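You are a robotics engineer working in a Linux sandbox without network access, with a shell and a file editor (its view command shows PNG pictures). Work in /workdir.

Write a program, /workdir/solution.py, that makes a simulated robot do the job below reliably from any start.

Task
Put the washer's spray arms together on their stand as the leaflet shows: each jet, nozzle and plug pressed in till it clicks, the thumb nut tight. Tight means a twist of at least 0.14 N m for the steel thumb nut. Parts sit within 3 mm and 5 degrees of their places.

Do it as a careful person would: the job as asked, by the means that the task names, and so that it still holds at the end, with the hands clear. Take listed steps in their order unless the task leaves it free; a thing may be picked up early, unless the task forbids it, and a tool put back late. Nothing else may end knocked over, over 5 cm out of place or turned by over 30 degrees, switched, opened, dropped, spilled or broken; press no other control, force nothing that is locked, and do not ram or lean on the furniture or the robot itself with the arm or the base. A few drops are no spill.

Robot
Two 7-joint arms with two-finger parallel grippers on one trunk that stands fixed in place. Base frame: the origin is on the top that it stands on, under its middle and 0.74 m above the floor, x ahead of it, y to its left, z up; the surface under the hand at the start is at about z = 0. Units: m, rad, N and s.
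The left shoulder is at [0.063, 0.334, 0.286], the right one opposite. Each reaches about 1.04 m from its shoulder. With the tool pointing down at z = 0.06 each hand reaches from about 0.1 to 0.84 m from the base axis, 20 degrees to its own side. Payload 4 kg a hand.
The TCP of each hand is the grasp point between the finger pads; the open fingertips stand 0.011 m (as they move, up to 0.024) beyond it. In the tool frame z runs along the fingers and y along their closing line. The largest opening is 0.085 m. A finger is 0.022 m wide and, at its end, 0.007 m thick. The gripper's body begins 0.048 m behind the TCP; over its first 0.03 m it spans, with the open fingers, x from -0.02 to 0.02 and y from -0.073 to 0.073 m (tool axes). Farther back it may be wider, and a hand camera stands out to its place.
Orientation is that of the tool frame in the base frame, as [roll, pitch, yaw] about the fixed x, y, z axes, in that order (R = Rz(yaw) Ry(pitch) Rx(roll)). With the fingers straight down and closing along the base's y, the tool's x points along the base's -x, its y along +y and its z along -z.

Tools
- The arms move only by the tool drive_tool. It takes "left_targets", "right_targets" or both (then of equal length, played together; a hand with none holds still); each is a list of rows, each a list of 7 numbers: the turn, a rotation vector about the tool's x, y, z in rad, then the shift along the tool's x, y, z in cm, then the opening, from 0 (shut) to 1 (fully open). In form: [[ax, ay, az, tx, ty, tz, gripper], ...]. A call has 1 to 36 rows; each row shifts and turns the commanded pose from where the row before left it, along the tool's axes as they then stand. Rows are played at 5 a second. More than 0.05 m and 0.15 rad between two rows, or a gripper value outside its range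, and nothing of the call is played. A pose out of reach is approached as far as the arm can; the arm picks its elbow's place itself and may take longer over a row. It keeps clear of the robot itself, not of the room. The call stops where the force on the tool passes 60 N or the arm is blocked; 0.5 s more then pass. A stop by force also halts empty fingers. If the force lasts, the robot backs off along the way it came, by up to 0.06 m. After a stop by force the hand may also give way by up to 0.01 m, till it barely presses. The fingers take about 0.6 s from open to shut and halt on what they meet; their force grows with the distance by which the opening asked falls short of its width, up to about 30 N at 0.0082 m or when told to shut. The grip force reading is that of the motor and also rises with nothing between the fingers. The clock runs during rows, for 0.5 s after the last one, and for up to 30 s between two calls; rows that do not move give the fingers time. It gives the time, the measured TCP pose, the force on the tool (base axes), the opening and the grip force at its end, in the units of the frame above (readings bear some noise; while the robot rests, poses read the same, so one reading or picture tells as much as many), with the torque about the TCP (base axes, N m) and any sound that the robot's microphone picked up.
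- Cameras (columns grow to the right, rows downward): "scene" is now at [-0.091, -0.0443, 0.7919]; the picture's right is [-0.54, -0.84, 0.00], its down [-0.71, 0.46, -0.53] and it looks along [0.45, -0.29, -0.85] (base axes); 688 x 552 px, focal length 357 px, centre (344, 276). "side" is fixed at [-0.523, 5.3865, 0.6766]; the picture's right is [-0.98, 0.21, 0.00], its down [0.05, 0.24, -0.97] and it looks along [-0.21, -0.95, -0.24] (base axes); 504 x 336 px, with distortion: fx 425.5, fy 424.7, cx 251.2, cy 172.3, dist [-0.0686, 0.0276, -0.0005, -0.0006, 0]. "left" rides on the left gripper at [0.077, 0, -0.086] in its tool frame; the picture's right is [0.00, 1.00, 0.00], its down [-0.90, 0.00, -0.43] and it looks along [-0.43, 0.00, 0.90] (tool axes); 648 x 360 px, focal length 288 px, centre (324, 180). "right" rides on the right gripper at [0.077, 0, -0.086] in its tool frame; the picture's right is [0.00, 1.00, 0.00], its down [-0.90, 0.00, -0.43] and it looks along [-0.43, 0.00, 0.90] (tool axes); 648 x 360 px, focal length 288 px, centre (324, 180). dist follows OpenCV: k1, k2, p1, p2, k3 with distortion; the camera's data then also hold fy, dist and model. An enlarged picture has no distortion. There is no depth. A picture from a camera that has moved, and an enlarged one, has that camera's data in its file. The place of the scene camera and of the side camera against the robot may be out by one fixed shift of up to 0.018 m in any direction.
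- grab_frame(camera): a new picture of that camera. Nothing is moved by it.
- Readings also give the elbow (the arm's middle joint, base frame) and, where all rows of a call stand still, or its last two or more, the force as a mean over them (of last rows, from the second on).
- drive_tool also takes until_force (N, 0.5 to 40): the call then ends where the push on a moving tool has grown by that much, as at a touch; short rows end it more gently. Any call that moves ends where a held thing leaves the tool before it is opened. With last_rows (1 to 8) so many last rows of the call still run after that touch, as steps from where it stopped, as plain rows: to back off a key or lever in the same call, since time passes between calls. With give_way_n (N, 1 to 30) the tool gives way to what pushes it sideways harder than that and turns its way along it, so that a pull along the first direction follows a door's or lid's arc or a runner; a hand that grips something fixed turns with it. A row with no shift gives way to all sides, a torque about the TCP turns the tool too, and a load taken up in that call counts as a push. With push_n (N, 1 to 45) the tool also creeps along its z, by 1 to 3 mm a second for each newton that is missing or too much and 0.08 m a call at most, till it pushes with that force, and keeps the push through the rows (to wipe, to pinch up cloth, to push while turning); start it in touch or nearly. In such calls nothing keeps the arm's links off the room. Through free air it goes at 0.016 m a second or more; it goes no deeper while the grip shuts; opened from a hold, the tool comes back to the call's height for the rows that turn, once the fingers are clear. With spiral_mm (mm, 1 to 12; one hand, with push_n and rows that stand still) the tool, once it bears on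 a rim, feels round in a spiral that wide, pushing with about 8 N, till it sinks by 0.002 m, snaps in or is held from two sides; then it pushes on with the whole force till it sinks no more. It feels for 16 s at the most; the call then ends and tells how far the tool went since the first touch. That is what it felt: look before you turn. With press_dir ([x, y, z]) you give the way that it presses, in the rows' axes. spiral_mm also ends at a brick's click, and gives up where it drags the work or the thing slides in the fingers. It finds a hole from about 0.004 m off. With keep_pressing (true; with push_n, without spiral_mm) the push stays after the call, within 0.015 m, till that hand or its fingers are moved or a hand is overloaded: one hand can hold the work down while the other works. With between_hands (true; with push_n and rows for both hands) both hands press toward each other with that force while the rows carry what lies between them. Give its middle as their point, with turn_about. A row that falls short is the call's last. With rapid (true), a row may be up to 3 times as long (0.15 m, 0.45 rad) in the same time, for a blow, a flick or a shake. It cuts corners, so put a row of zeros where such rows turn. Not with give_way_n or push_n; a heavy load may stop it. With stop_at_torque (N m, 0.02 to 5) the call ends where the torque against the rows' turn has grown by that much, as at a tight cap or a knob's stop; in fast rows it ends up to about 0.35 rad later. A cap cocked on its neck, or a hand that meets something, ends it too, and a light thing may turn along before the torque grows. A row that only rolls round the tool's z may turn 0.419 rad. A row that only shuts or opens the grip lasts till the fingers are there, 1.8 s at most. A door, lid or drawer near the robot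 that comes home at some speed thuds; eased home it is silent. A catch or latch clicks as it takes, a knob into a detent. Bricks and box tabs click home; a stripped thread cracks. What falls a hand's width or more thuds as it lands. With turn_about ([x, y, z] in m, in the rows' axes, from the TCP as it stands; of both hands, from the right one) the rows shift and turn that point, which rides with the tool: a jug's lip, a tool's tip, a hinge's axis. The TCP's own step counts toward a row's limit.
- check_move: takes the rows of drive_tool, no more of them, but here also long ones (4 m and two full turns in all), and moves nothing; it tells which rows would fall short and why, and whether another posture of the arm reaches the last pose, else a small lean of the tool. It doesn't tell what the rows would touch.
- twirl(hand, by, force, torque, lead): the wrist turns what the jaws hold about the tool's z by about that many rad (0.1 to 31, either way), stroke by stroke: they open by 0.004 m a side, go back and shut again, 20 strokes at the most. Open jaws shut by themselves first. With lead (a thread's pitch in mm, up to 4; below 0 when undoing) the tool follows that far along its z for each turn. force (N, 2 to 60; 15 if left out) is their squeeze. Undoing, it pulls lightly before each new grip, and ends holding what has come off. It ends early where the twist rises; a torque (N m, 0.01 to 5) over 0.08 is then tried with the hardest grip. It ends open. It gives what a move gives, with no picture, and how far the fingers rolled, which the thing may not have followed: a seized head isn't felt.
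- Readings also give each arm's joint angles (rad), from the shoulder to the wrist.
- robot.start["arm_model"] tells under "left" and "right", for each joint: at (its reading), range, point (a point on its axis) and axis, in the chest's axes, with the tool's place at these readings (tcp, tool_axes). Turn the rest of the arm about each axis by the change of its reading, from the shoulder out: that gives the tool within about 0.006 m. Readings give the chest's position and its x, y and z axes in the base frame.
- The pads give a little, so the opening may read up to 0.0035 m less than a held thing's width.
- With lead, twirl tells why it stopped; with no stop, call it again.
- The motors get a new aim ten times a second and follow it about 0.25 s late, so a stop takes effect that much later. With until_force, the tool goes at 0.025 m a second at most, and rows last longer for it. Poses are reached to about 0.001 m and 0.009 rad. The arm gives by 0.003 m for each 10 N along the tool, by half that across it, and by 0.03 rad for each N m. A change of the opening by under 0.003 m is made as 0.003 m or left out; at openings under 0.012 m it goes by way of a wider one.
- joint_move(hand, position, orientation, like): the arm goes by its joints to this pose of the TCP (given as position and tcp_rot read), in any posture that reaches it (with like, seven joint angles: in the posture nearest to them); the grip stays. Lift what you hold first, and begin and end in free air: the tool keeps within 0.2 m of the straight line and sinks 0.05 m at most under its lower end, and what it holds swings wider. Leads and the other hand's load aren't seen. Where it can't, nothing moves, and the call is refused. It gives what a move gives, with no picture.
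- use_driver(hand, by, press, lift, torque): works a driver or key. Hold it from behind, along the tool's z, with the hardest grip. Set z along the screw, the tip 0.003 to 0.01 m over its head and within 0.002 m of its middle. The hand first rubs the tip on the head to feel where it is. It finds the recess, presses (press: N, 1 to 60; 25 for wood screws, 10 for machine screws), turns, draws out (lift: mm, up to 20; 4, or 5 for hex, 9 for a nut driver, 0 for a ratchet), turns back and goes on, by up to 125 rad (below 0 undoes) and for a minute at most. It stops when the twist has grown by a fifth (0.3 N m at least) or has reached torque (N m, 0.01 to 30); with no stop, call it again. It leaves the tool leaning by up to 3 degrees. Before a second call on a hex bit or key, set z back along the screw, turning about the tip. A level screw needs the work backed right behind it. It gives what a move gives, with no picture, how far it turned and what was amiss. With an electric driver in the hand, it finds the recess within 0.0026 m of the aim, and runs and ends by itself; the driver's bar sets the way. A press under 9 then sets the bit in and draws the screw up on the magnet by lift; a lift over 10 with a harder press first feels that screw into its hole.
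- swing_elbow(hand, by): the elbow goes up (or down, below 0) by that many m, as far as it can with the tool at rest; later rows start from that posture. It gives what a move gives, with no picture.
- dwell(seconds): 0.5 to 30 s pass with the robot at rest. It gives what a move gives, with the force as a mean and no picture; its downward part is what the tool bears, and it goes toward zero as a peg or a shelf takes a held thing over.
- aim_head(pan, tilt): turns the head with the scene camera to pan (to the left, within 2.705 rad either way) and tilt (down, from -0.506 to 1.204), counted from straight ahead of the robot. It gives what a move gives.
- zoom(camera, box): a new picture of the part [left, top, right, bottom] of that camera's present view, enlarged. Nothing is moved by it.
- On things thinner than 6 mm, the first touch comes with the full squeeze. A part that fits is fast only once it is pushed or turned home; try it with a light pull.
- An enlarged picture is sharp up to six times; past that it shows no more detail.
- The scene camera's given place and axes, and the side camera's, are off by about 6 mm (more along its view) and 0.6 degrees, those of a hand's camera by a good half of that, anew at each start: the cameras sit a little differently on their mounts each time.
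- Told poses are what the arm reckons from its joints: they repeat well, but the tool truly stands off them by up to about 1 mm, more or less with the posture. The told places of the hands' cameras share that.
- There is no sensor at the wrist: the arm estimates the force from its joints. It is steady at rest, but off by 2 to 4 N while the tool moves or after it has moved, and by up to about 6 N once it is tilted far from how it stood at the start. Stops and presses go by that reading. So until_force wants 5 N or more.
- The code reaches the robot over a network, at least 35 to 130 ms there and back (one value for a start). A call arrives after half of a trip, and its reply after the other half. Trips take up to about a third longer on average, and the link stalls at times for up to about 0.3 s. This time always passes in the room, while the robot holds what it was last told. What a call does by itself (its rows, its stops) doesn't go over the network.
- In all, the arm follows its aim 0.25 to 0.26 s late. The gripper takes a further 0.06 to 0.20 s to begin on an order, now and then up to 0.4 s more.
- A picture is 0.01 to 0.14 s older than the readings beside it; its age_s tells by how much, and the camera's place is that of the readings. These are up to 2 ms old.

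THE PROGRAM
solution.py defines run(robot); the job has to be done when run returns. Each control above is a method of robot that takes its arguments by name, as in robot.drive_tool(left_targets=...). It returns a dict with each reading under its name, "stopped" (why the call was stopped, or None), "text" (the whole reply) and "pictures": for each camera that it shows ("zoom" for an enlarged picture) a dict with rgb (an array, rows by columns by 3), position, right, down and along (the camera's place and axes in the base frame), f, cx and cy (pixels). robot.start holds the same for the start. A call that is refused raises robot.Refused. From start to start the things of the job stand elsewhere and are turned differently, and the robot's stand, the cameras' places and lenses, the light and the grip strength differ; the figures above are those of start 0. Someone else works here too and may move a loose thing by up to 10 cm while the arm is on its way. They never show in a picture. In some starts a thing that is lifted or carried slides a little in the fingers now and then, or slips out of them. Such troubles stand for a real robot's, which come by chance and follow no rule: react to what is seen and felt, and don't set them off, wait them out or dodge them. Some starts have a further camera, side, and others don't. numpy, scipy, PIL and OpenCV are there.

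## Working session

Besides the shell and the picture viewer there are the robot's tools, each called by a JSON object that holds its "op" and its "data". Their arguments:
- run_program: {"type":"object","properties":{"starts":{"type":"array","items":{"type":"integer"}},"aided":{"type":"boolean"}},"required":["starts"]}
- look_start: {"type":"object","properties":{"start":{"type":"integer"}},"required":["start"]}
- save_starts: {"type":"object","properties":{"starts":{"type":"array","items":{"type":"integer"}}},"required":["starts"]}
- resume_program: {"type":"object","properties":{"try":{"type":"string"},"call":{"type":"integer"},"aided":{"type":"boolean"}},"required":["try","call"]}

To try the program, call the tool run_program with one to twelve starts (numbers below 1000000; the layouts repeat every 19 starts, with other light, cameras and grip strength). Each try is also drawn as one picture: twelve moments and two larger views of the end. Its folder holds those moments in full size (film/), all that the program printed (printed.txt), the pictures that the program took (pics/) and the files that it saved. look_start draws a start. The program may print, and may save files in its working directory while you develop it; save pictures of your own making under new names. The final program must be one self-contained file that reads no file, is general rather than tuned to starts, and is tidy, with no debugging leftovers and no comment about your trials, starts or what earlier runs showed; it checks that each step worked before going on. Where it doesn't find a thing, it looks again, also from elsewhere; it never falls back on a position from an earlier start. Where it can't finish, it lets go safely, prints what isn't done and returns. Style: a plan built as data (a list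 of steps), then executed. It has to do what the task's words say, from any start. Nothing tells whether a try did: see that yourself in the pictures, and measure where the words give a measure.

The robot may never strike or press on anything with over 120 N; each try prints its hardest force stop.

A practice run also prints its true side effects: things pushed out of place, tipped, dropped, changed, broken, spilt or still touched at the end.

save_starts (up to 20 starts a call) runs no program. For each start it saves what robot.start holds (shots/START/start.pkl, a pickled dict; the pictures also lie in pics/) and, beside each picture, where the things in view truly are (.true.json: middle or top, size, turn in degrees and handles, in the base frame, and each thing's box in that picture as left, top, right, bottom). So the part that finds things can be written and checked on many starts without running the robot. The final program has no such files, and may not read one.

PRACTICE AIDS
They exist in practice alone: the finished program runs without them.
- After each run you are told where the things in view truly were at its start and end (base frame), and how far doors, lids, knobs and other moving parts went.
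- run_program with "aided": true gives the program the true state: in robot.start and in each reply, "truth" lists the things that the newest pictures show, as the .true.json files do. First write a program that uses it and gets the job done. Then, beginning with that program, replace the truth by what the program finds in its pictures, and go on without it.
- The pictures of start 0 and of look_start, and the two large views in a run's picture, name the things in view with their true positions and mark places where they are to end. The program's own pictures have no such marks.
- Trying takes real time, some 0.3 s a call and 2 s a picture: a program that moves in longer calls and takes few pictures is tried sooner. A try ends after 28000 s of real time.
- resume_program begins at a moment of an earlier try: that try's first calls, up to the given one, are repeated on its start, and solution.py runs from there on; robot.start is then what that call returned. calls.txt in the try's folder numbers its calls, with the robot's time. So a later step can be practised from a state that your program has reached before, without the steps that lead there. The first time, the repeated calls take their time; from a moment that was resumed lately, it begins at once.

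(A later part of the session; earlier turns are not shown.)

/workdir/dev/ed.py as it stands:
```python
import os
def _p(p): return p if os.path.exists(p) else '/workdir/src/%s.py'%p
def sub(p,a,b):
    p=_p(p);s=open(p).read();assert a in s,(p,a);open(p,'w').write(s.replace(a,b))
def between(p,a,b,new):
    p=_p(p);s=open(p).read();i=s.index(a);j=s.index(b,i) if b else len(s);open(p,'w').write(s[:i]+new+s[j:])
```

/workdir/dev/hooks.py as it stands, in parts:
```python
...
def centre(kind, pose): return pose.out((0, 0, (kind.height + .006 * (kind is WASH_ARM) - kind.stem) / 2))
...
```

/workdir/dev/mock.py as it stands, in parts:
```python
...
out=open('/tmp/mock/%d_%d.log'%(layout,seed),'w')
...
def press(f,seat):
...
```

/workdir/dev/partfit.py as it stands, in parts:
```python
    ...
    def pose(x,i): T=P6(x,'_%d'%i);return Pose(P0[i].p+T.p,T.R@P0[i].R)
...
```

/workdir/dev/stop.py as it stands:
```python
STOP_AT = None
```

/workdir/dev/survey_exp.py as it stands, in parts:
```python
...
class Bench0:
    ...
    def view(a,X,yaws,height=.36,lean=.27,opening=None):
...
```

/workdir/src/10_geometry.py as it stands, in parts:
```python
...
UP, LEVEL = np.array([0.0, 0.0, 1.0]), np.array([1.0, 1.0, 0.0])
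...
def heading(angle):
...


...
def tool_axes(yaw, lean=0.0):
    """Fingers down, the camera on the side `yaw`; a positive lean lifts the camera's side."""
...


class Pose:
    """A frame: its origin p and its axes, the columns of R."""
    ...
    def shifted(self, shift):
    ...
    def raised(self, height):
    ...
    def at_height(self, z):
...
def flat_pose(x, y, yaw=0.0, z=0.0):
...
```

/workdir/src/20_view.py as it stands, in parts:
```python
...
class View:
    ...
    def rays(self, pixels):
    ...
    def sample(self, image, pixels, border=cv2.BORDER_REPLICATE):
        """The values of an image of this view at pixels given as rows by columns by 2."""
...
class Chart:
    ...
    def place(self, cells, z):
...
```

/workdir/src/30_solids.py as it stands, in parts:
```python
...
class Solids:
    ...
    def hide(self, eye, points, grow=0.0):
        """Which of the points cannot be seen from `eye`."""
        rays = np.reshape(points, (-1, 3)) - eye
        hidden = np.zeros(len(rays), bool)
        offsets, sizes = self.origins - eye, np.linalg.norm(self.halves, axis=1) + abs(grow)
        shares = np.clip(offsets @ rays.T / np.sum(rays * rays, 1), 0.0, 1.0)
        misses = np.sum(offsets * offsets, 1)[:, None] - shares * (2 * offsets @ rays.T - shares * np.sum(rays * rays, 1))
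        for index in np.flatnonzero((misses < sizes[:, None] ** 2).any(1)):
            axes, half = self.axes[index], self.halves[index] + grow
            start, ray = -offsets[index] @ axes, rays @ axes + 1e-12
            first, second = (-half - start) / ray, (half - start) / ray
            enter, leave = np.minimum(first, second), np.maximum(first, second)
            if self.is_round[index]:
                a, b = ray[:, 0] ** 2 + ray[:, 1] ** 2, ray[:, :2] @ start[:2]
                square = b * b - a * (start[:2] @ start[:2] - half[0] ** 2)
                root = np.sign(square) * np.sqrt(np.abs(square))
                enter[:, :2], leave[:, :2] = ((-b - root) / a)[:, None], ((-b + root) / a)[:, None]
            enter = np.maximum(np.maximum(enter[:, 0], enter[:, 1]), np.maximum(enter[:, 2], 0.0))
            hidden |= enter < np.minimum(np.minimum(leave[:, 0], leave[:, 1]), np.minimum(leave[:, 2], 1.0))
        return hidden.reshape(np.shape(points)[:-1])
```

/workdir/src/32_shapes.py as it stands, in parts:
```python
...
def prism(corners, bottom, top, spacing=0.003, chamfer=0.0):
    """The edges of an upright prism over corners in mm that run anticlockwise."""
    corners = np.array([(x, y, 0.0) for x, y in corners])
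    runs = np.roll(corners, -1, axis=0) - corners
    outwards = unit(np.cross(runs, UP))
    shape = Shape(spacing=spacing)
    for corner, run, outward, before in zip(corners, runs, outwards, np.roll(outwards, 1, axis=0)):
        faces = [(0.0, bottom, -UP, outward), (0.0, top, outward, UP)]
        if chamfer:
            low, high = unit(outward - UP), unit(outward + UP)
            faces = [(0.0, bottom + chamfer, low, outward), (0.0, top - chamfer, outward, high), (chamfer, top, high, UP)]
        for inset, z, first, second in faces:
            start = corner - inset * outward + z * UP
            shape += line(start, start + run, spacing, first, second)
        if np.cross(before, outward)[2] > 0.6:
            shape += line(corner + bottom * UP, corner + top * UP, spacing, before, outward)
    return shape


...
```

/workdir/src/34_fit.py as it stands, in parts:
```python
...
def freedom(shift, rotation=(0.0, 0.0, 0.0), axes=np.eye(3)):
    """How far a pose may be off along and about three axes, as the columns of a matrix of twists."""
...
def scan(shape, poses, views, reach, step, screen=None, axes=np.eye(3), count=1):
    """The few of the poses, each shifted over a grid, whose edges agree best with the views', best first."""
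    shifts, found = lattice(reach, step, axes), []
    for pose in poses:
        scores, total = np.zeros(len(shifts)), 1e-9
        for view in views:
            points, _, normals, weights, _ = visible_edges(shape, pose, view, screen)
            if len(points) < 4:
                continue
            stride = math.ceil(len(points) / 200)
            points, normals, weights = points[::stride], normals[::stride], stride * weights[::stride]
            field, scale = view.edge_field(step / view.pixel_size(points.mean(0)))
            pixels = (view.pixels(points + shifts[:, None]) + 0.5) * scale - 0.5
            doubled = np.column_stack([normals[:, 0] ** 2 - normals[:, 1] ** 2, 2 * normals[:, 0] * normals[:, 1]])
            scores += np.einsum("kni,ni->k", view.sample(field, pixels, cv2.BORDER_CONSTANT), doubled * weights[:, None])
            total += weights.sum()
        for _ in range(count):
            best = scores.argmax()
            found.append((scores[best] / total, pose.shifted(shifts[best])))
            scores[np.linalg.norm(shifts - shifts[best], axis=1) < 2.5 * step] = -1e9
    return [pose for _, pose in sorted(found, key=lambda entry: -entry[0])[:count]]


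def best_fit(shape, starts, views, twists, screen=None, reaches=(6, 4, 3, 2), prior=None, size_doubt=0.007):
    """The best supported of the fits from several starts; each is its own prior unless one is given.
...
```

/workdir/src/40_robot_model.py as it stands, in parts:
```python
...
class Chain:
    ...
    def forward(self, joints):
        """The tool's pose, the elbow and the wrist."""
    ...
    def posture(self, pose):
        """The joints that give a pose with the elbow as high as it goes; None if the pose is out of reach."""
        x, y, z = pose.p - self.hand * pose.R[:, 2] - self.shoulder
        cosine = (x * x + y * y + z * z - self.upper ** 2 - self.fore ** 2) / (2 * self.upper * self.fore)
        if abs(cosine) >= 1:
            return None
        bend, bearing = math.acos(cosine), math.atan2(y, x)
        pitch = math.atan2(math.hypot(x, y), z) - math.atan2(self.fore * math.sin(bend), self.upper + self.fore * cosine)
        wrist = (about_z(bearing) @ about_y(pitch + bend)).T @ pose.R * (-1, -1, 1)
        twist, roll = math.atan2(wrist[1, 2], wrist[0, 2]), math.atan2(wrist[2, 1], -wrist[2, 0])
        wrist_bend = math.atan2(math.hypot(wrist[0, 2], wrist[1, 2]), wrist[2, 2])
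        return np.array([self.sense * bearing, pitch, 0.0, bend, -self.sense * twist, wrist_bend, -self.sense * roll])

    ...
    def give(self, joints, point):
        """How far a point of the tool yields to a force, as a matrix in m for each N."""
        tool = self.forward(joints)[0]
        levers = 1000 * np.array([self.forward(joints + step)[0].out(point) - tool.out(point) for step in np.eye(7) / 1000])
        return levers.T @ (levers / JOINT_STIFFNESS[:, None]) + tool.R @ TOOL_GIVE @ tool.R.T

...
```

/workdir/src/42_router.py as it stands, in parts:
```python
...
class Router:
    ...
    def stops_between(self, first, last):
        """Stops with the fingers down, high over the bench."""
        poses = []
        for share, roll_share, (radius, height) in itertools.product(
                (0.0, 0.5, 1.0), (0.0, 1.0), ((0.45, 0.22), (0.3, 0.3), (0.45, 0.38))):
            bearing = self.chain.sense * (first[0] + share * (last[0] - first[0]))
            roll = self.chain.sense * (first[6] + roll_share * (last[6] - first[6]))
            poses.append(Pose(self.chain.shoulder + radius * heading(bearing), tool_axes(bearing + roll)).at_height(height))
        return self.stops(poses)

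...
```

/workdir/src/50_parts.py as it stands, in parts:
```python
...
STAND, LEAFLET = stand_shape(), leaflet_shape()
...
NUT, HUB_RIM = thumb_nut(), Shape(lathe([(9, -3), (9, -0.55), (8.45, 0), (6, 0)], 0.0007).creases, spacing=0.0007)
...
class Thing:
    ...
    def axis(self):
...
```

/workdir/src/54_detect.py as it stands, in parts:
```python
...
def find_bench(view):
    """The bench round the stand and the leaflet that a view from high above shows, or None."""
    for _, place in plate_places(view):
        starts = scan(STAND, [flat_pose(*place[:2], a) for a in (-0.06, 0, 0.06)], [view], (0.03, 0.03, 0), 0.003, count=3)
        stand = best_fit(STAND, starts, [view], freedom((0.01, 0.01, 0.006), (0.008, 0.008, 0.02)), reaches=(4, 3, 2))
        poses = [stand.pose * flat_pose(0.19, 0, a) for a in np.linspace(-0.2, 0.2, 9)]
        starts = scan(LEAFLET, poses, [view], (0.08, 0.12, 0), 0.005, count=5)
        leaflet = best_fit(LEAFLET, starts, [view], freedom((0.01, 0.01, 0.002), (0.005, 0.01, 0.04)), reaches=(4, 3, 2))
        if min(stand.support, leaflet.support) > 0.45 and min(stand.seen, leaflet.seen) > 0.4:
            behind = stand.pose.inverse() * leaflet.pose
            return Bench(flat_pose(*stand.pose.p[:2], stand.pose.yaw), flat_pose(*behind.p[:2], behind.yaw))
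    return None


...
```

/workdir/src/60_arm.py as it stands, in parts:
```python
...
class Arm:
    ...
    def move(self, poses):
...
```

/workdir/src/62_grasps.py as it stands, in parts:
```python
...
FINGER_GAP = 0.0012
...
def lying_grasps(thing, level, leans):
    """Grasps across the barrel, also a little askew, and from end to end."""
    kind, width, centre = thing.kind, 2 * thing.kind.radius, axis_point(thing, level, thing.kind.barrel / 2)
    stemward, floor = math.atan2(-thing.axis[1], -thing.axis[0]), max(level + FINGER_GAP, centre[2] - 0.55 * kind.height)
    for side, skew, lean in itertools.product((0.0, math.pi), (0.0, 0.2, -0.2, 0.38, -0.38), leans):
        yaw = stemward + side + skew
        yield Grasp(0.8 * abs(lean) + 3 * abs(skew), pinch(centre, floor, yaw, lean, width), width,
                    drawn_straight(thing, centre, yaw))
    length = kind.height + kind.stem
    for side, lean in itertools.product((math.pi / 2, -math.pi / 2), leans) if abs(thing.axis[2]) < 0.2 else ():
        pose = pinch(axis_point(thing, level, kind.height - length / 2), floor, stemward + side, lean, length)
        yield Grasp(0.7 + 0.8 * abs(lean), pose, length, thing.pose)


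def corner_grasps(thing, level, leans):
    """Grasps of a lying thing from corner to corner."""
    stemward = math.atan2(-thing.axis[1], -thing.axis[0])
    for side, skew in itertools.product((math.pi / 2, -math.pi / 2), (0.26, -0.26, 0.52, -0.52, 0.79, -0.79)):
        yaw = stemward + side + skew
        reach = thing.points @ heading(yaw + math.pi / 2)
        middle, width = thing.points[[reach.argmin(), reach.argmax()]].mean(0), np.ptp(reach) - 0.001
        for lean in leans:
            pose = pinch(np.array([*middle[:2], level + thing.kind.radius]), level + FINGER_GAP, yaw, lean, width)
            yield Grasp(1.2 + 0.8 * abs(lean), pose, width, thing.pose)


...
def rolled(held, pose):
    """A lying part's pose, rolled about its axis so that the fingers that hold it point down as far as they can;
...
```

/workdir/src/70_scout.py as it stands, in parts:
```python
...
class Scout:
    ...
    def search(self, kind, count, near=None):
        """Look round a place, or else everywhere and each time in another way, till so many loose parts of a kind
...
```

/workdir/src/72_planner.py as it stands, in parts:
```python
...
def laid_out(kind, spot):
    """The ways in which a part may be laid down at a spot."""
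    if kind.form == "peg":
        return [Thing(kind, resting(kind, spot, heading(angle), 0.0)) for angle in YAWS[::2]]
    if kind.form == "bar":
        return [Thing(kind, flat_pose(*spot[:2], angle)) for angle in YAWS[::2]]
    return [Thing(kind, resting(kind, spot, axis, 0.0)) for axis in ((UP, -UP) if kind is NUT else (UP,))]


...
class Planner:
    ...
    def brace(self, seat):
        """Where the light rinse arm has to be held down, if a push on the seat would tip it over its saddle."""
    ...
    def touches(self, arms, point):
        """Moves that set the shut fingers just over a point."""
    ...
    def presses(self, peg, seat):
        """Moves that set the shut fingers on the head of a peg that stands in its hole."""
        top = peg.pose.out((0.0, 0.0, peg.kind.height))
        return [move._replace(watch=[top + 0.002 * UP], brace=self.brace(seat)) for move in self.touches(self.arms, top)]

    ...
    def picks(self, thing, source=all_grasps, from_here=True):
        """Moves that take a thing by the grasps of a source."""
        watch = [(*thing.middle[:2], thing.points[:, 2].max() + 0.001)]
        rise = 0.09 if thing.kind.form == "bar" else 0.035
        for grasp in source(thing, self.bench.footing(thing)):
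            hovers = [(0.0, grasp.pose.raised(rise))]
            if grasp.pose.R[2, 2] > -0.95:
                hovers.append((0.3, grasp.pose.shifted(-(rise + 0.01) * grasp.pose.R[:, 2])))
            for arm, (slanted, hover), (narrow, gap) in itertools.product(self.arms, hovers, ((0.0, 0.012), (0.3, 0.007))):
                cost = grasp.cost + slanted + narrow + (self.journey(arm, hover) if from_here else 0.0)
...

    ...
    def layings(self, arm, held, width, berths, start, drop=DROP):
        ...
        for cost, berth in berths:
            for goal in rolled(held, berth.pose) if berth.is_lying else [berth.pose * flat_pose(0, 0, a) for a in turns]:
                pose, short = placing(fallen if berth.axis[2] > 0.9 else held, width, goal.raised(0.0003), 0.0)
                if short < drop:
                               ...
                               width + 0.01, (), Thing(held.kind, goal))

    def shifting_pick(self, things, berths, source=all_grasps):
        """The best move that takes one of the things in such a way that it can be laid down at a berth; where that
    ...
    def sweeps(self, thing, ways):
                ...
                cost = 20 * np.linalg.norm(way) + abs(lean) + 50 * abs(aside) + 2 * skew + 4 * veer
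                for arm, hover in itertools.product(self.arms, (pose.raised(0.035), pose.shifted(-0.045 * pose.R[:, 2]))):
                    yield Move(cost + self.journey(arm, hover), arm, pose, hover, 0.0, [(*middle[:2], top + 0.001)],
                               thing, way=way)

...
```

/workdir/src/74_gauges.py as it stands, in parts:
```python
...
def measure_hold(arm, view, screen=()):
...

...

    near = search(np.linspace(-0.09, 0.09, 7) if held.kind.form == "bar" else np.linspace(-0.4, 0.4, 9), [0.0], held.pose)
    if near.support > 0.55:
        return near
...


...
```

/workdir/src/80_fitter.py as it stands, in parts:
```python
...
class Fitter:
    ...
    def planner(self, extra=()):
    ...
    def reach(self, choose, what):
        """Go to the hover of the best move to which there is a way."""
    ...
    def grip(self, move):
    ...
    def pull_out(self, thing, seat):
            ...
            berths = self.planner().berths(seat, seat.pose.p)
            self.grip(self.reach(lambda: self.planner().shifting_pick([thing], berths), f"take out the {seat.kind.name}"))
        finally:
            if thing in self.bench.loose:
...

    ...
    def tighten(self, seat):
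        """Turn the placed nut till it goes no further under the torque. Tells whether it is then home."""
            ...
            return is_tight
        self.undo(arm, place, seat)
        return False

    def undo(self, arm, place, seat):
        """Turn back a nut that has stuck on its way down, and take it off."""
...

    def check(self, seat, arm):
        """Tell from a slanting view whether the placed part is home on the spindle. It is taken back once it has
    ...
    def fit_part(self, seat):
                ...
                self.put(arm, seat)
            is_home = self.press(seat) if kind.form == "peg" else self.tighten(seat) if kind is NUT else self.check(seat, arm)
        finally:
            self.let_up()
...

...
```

```bash
cd /workdir && sed -n 96,102p src/34_fit.py; sed -n 92,95p src/40_robot_model.py; sed -n 110,113p src/40_robot_model.py;  sed -n 80,84p src/42_router.py
python3 - <<'E'
exec(open('dev/ed.py').read())
sub('30_solids','''        shares = np.clip(offsets @ rays.T / np.sum(rays * rays, 1), 0.0, 1.0)
        misses = np.sum(offsets * offsets, 1)[:, None] - shares * (2 * offsets @ rays.T - shares * np.sum(rays * rays, 1))
''','''        products, squares = offsets @ rays.T, np.sum(rays * rays, 1)
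        shares = np.clip(products / squares, 0.0, 1.0)
        misses = np.sum(offsets * offsets, 1)[:, None] - shares * (2 * products - shares * squares)
''')
sub('32_shapes','''(0.0, top - chamfer, outward, high), (chamfer, top, high, UP)]''','''(0.0, top - chamfer, outward, high),
                     (chamfer, top, high, UP)]''')
sub('34_fit','''            scores += np.einsum("kni,ni->k", view.sample(field, pixels, cv2.BORDER_CONSTANT), doubled * weights[:, None])''',
'''            samples = view.sample(field, pixels, cv2.BORDER_CONSTANT)
            scores += np.einsum("kni,ni->k", samples, doubled * weights[:, None])''')
sub('40_robot_model','''        pitch = math.atan2(math.hypot(x, y), z) - math.atan2(self.fore * math.sin(bend), self.upper + self.fore * cosine)''',
'''        pitch = (math.atan2(math.hypot(x, y), z)
                 - math.atan2(self.fore * math.sin(bend), self.upper + self.fore * cosine))''')
sub('40_robot_model','''        levers = 1000 * np.array([self.forward(joints + step)[0].out(point) - tool.out(point) for step in np.eye(7) / 1000])''',
'''        levers = 1000 * np.array([self.forward(joints + step)[0].out(point) - tool.out(point)
                                  for step in np.eye(7) / 1000])''')
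sub('42_router','''            poses.append(Pose(self.chain.shoulder + radius * heading(bearing), tool_axes(bearing + roll)).at_height(height))''',
'''            place = self.chain.shoulder + radius * heading(bearing)
            poses.append(Pose(place, tool_axes(bearing + roll)).at_height(height))''')
sub('54_detect','''        starts = scan(STAND, [flat_pose(*place[:2], a) for a in (-0.06, 0, 0.06)], [view], (0.03, 0.03, 0), 0.003, count=3)
''','''        poses = [flat_pose(*place[:2], a) for a in (-0.06, 0, 0.06)]
        starts = scan(STAND, poses, [view], (0.03, 0.03, 0), 0.003, count=3)
''')
sub('54_detect','''        leaflet = best_fit(LEAFLET, starts, [view], freedom((0.01, 0.01, 0.002), (0.005, 0.01, 0.04)), reaches=(4, 3, 2))
''','''        leaflet = best_fit(LEAFLET, starts, [view], freedom((0.01, 0.01, 0.002), (0.005, 0.01, 0.04)),
                           reaches=(4, 3, 2))
''')
sub('62_grasps','''    stemward, floor = math.atan2(-thing.axis[1], -thing.axis[0]), max(level + FINGER_GAP, centre[2] - 0.55 * kind.height)
''','''    stemward = math.atan2(-thing.axis[1], -thing.axis[0])
    floor = max(level + FINGER_GAP, centre[2] - 0.55 * kind.height)
''')
sub('72_planner','''        return [move._replace(watch=[top + 0.002 * UP], brace=self.brace(seat)) for move in self.touches(self.arms, top)]''',
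'''        touches = self.touches(self.arms, top)
        return [move._replace(watch=[top + 0.002 * UP], brace=self.brace(seat)) for move in touches]''')
sub('72_planner','''        rise = 0.09 if thing.kind.form == "bar" else 0.035
''','''        rise, gaps = 0.09 if thing.kind.form == "bar" else 0.035, ((0.0, 0.012), (0.3, 0.007))
''')
sub('72_planner','itertools.product(self.arms, hovers, ((0.0, 0.012), (0.3, 0.007)))','itertools.product(self.arms, hovers, gaps)')
sub('72_planner','''            for goal in rolled(held, berth.pose) if berth.is_lying else [berth.pose * flat_pose(0, 0, a) for a in turns]:
''','''            goals = rolled(held, berth.pose) if berth.is_lying else [berth.pose * flat_pose(0, 0, a) for a in turns]
            for goal in goals:
''')
sub('72_planner','''                for arm, hover in itertools.product(self.arms, (pose.raised(0.035), pose.shifted(-0.045 * pose.R[:, 2]))):
''','''                hovers = pose.raised(0.035), pose.shifted(-0.045 * pose.R[:, 2])
                for arm, hover in itertools.product(self.arms, hovers):
''')
sub('74_gauges','''    near = search(np.linspace(-0.09, 0.09, 7) if held.kind.form == "bar" else np.linspace(-0.4, 0.4, 9), [0.0], held.pose)
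''','''    slight = np.linspace(-0.09, 0.09, 7) if held.kind.form == "bar" else np.linspace(-0.4, 0.4, 9)
    near = search(slight, [0.0], held.pose)
''')
sub('80_fitter','''            self.grip(self.reach(lambda: self.planner().shifting_pick([thing], berths), f"take out the {seat.kind.name}"))
''','''            move = self.reach(lambda: self.planner().shifting_pick([thing], berths), f"take out the {seat.kind.name}")
            self.grip(move)
''')
sub('80_fitter','''            is_home = self.press(seat) if kind.form == "peg" else self.tighten(seat) if kind is NUT else self.check(seat, arm)
''','''            if kind.form == "peg":
                is_home = self.press(seat)
            else:
                is_home = self.tighten(seat) if kind is NUT else self.check(seat, arm)
''')
sub('80_fitter','self.undo(arm, place, seat)','self.undo(arm, place)')
sub('80_fitter','def undo(self, arm, place, seat)','def undo(self, arm, place)')
E
awk 'length>120{print FILENAME":"FNR": "length}' src/*.py; cp -r src backup/src_057; dev/build.sh dev/hooks.py dev/stop.py; cat dev/mock.py | head -30
```

```text
            stride = math.ceil(len(points) / 200)
            points, normals, weights = points[::stride], normals[::stride], stride * weights[::stride]
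            field, scale = view.edge_field(step / view.pixel_size(points.mean(0)))
            pixels = (view.pixels(points + shifts[:, None]) + 0.5) * scale - 0.5
            doubled = np.column_stack([normals[:, 0] ** 2 - normals[:, 1] ** 2, 2 * normals[:, 0] * normals[:, 1]])
            scores += np.einsum("kni,ni->k", view.sample(field, pixels, cv2.BORDER_CONSTANT), doubled * weights[:, None])
            total += weights.sum()
            return None
        bend, bearing = math.acos(cosine), math.atan2(y, x)
        pitch = math.atan2(math.hypot(x, y), z) - math.atan2(self.fore * math.sin(bend), self.upper + self.fore * cosine)
        wrist = (about_z(bearing) @ about_y(pitch + bend)).T @ pose.R * (-1, -1, 1)
        """How far a point of the tool yields to a force, as a matrix in m for each N."""
        tool = self.forward(joints)[0]
        levers = 1000 * np.array([self.forward(joints + step)[0].out(point) - tool.out(point) for step in np.eye(7) / 1000])
        return levers.T @ (levers / JOINT_STIFFNESS[:, None]) + tool.R @ TOOL_GIVE @ tool.R.T
                (0.0, 0.5, 1.0), (0.0, 1.0), ((0.45, 0.22), (0.3, 0.3), (0.45, 0.38))):
            bearing = self.chain.sense * (first[0] + share * (last[0] - first[0]))
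            roll = self.chain.sense * (first[6] + roll_share * (last[6] - first[6]))
            poses.append(Pose(self.chain.shoulder + radius * heading(bearing), tool_axes(bearing + roll)).at_height(height))
        return self.stops(poses)
# kinematic mock: python3 dev/mock.py layout seed slip move
exec(open('/workdir/dev/env.py').read())
import builtins,traceback
RUNS={0:'036_start0',**{s:'038_start%d'%s for s in range(1,7)},**{s:'039_start%d'%s for s in range(7,19)}}
layout,seed,P_SLIP,P_MOVE=int(sys.argv[1]),int(sys.argv[2]),float(sys.argv[3]),float(sys.argv[4])
rng=np.random.default_rng(1000*layout+seed)
out=open('/tmp/mock/%d_%d.log'%(layout,seed),'w')
class W: n=0;clock=0;truth=[];bad=[];moved=0;slips=0
def LOG(*a): builtins.print('#%d'%W.n,*a,file=out);out.flush()
def print(*a): LOG('!!',*a);W.bad.append(' '.join(map(str,a)))
def ptxt(p): y,l=yaw_and_lean(p);return '%s yaw %.0f lean %.0f'%(np.round(p.p*1000),math.degrees(y),math.degrees(l))
scout=next(states(RUNS[layout] if layout else '021_start0',('surveyed',)))['scout'];bench,arms=scout.bench,scout.arms;scout=Scout(bench,arms)
A={a.side:a for a in arms}
def settle(kind,p,lying=None,axis=None,spread=0.):
    for k in range(1000):
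        q=np.array(p)+(spread+.0005*k)*rng.uniform(-1,1,3)*LEVEL;q[2]=.07
        if kind.form=='peg' or kind is SLEEVE and lying: t=Thing(kind,resting(kind,q,-UP if axis is None and kind.form=='peg' and rng.random()<.08 else heading(rng.uniform(0,7)) if axis is None else axis,0))
        else: t=Thing(kind,flat_pose(*q[:2],rng.uniform(0,7) if axis is None else math.atan2(axis[1],axis[0])))
        up=Thing(kind,t.pose.raised(.02));t=Thing(kind,t.pose.raised(bench.level_under(up) if kind.form!='bar' else 0))
        with_=bench.loose;bench.loose=W.truth;S=Solids([s._replace(margin=0.) for s in bench.solids()+[a.foot for a in arms]]);bench.loose=with_
        if S.clearance(t.points+.0008*UP)>0 and bench.holds(t.points).all(): return t
    raise SystemExit('no place')
class Robot:
    class Refused(Exception): pass
    def reply(s,a,pose,joints=None,stopped=None):
        W.n+=1;joints=a.chain.posture(pose) if joints is None else joints
        r={'text':'','stopped':stopped,a.side+'_position':pose.p,a.side+'_tcp_rot':Rotation.from_matrix(pose.R).as_euler('xyz'),a.side+'_force':np.zeros(3)}
        if joints is not None: r[a.side+'_joint angles']=joints
        return r
    def slip(s,a,pose):
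```

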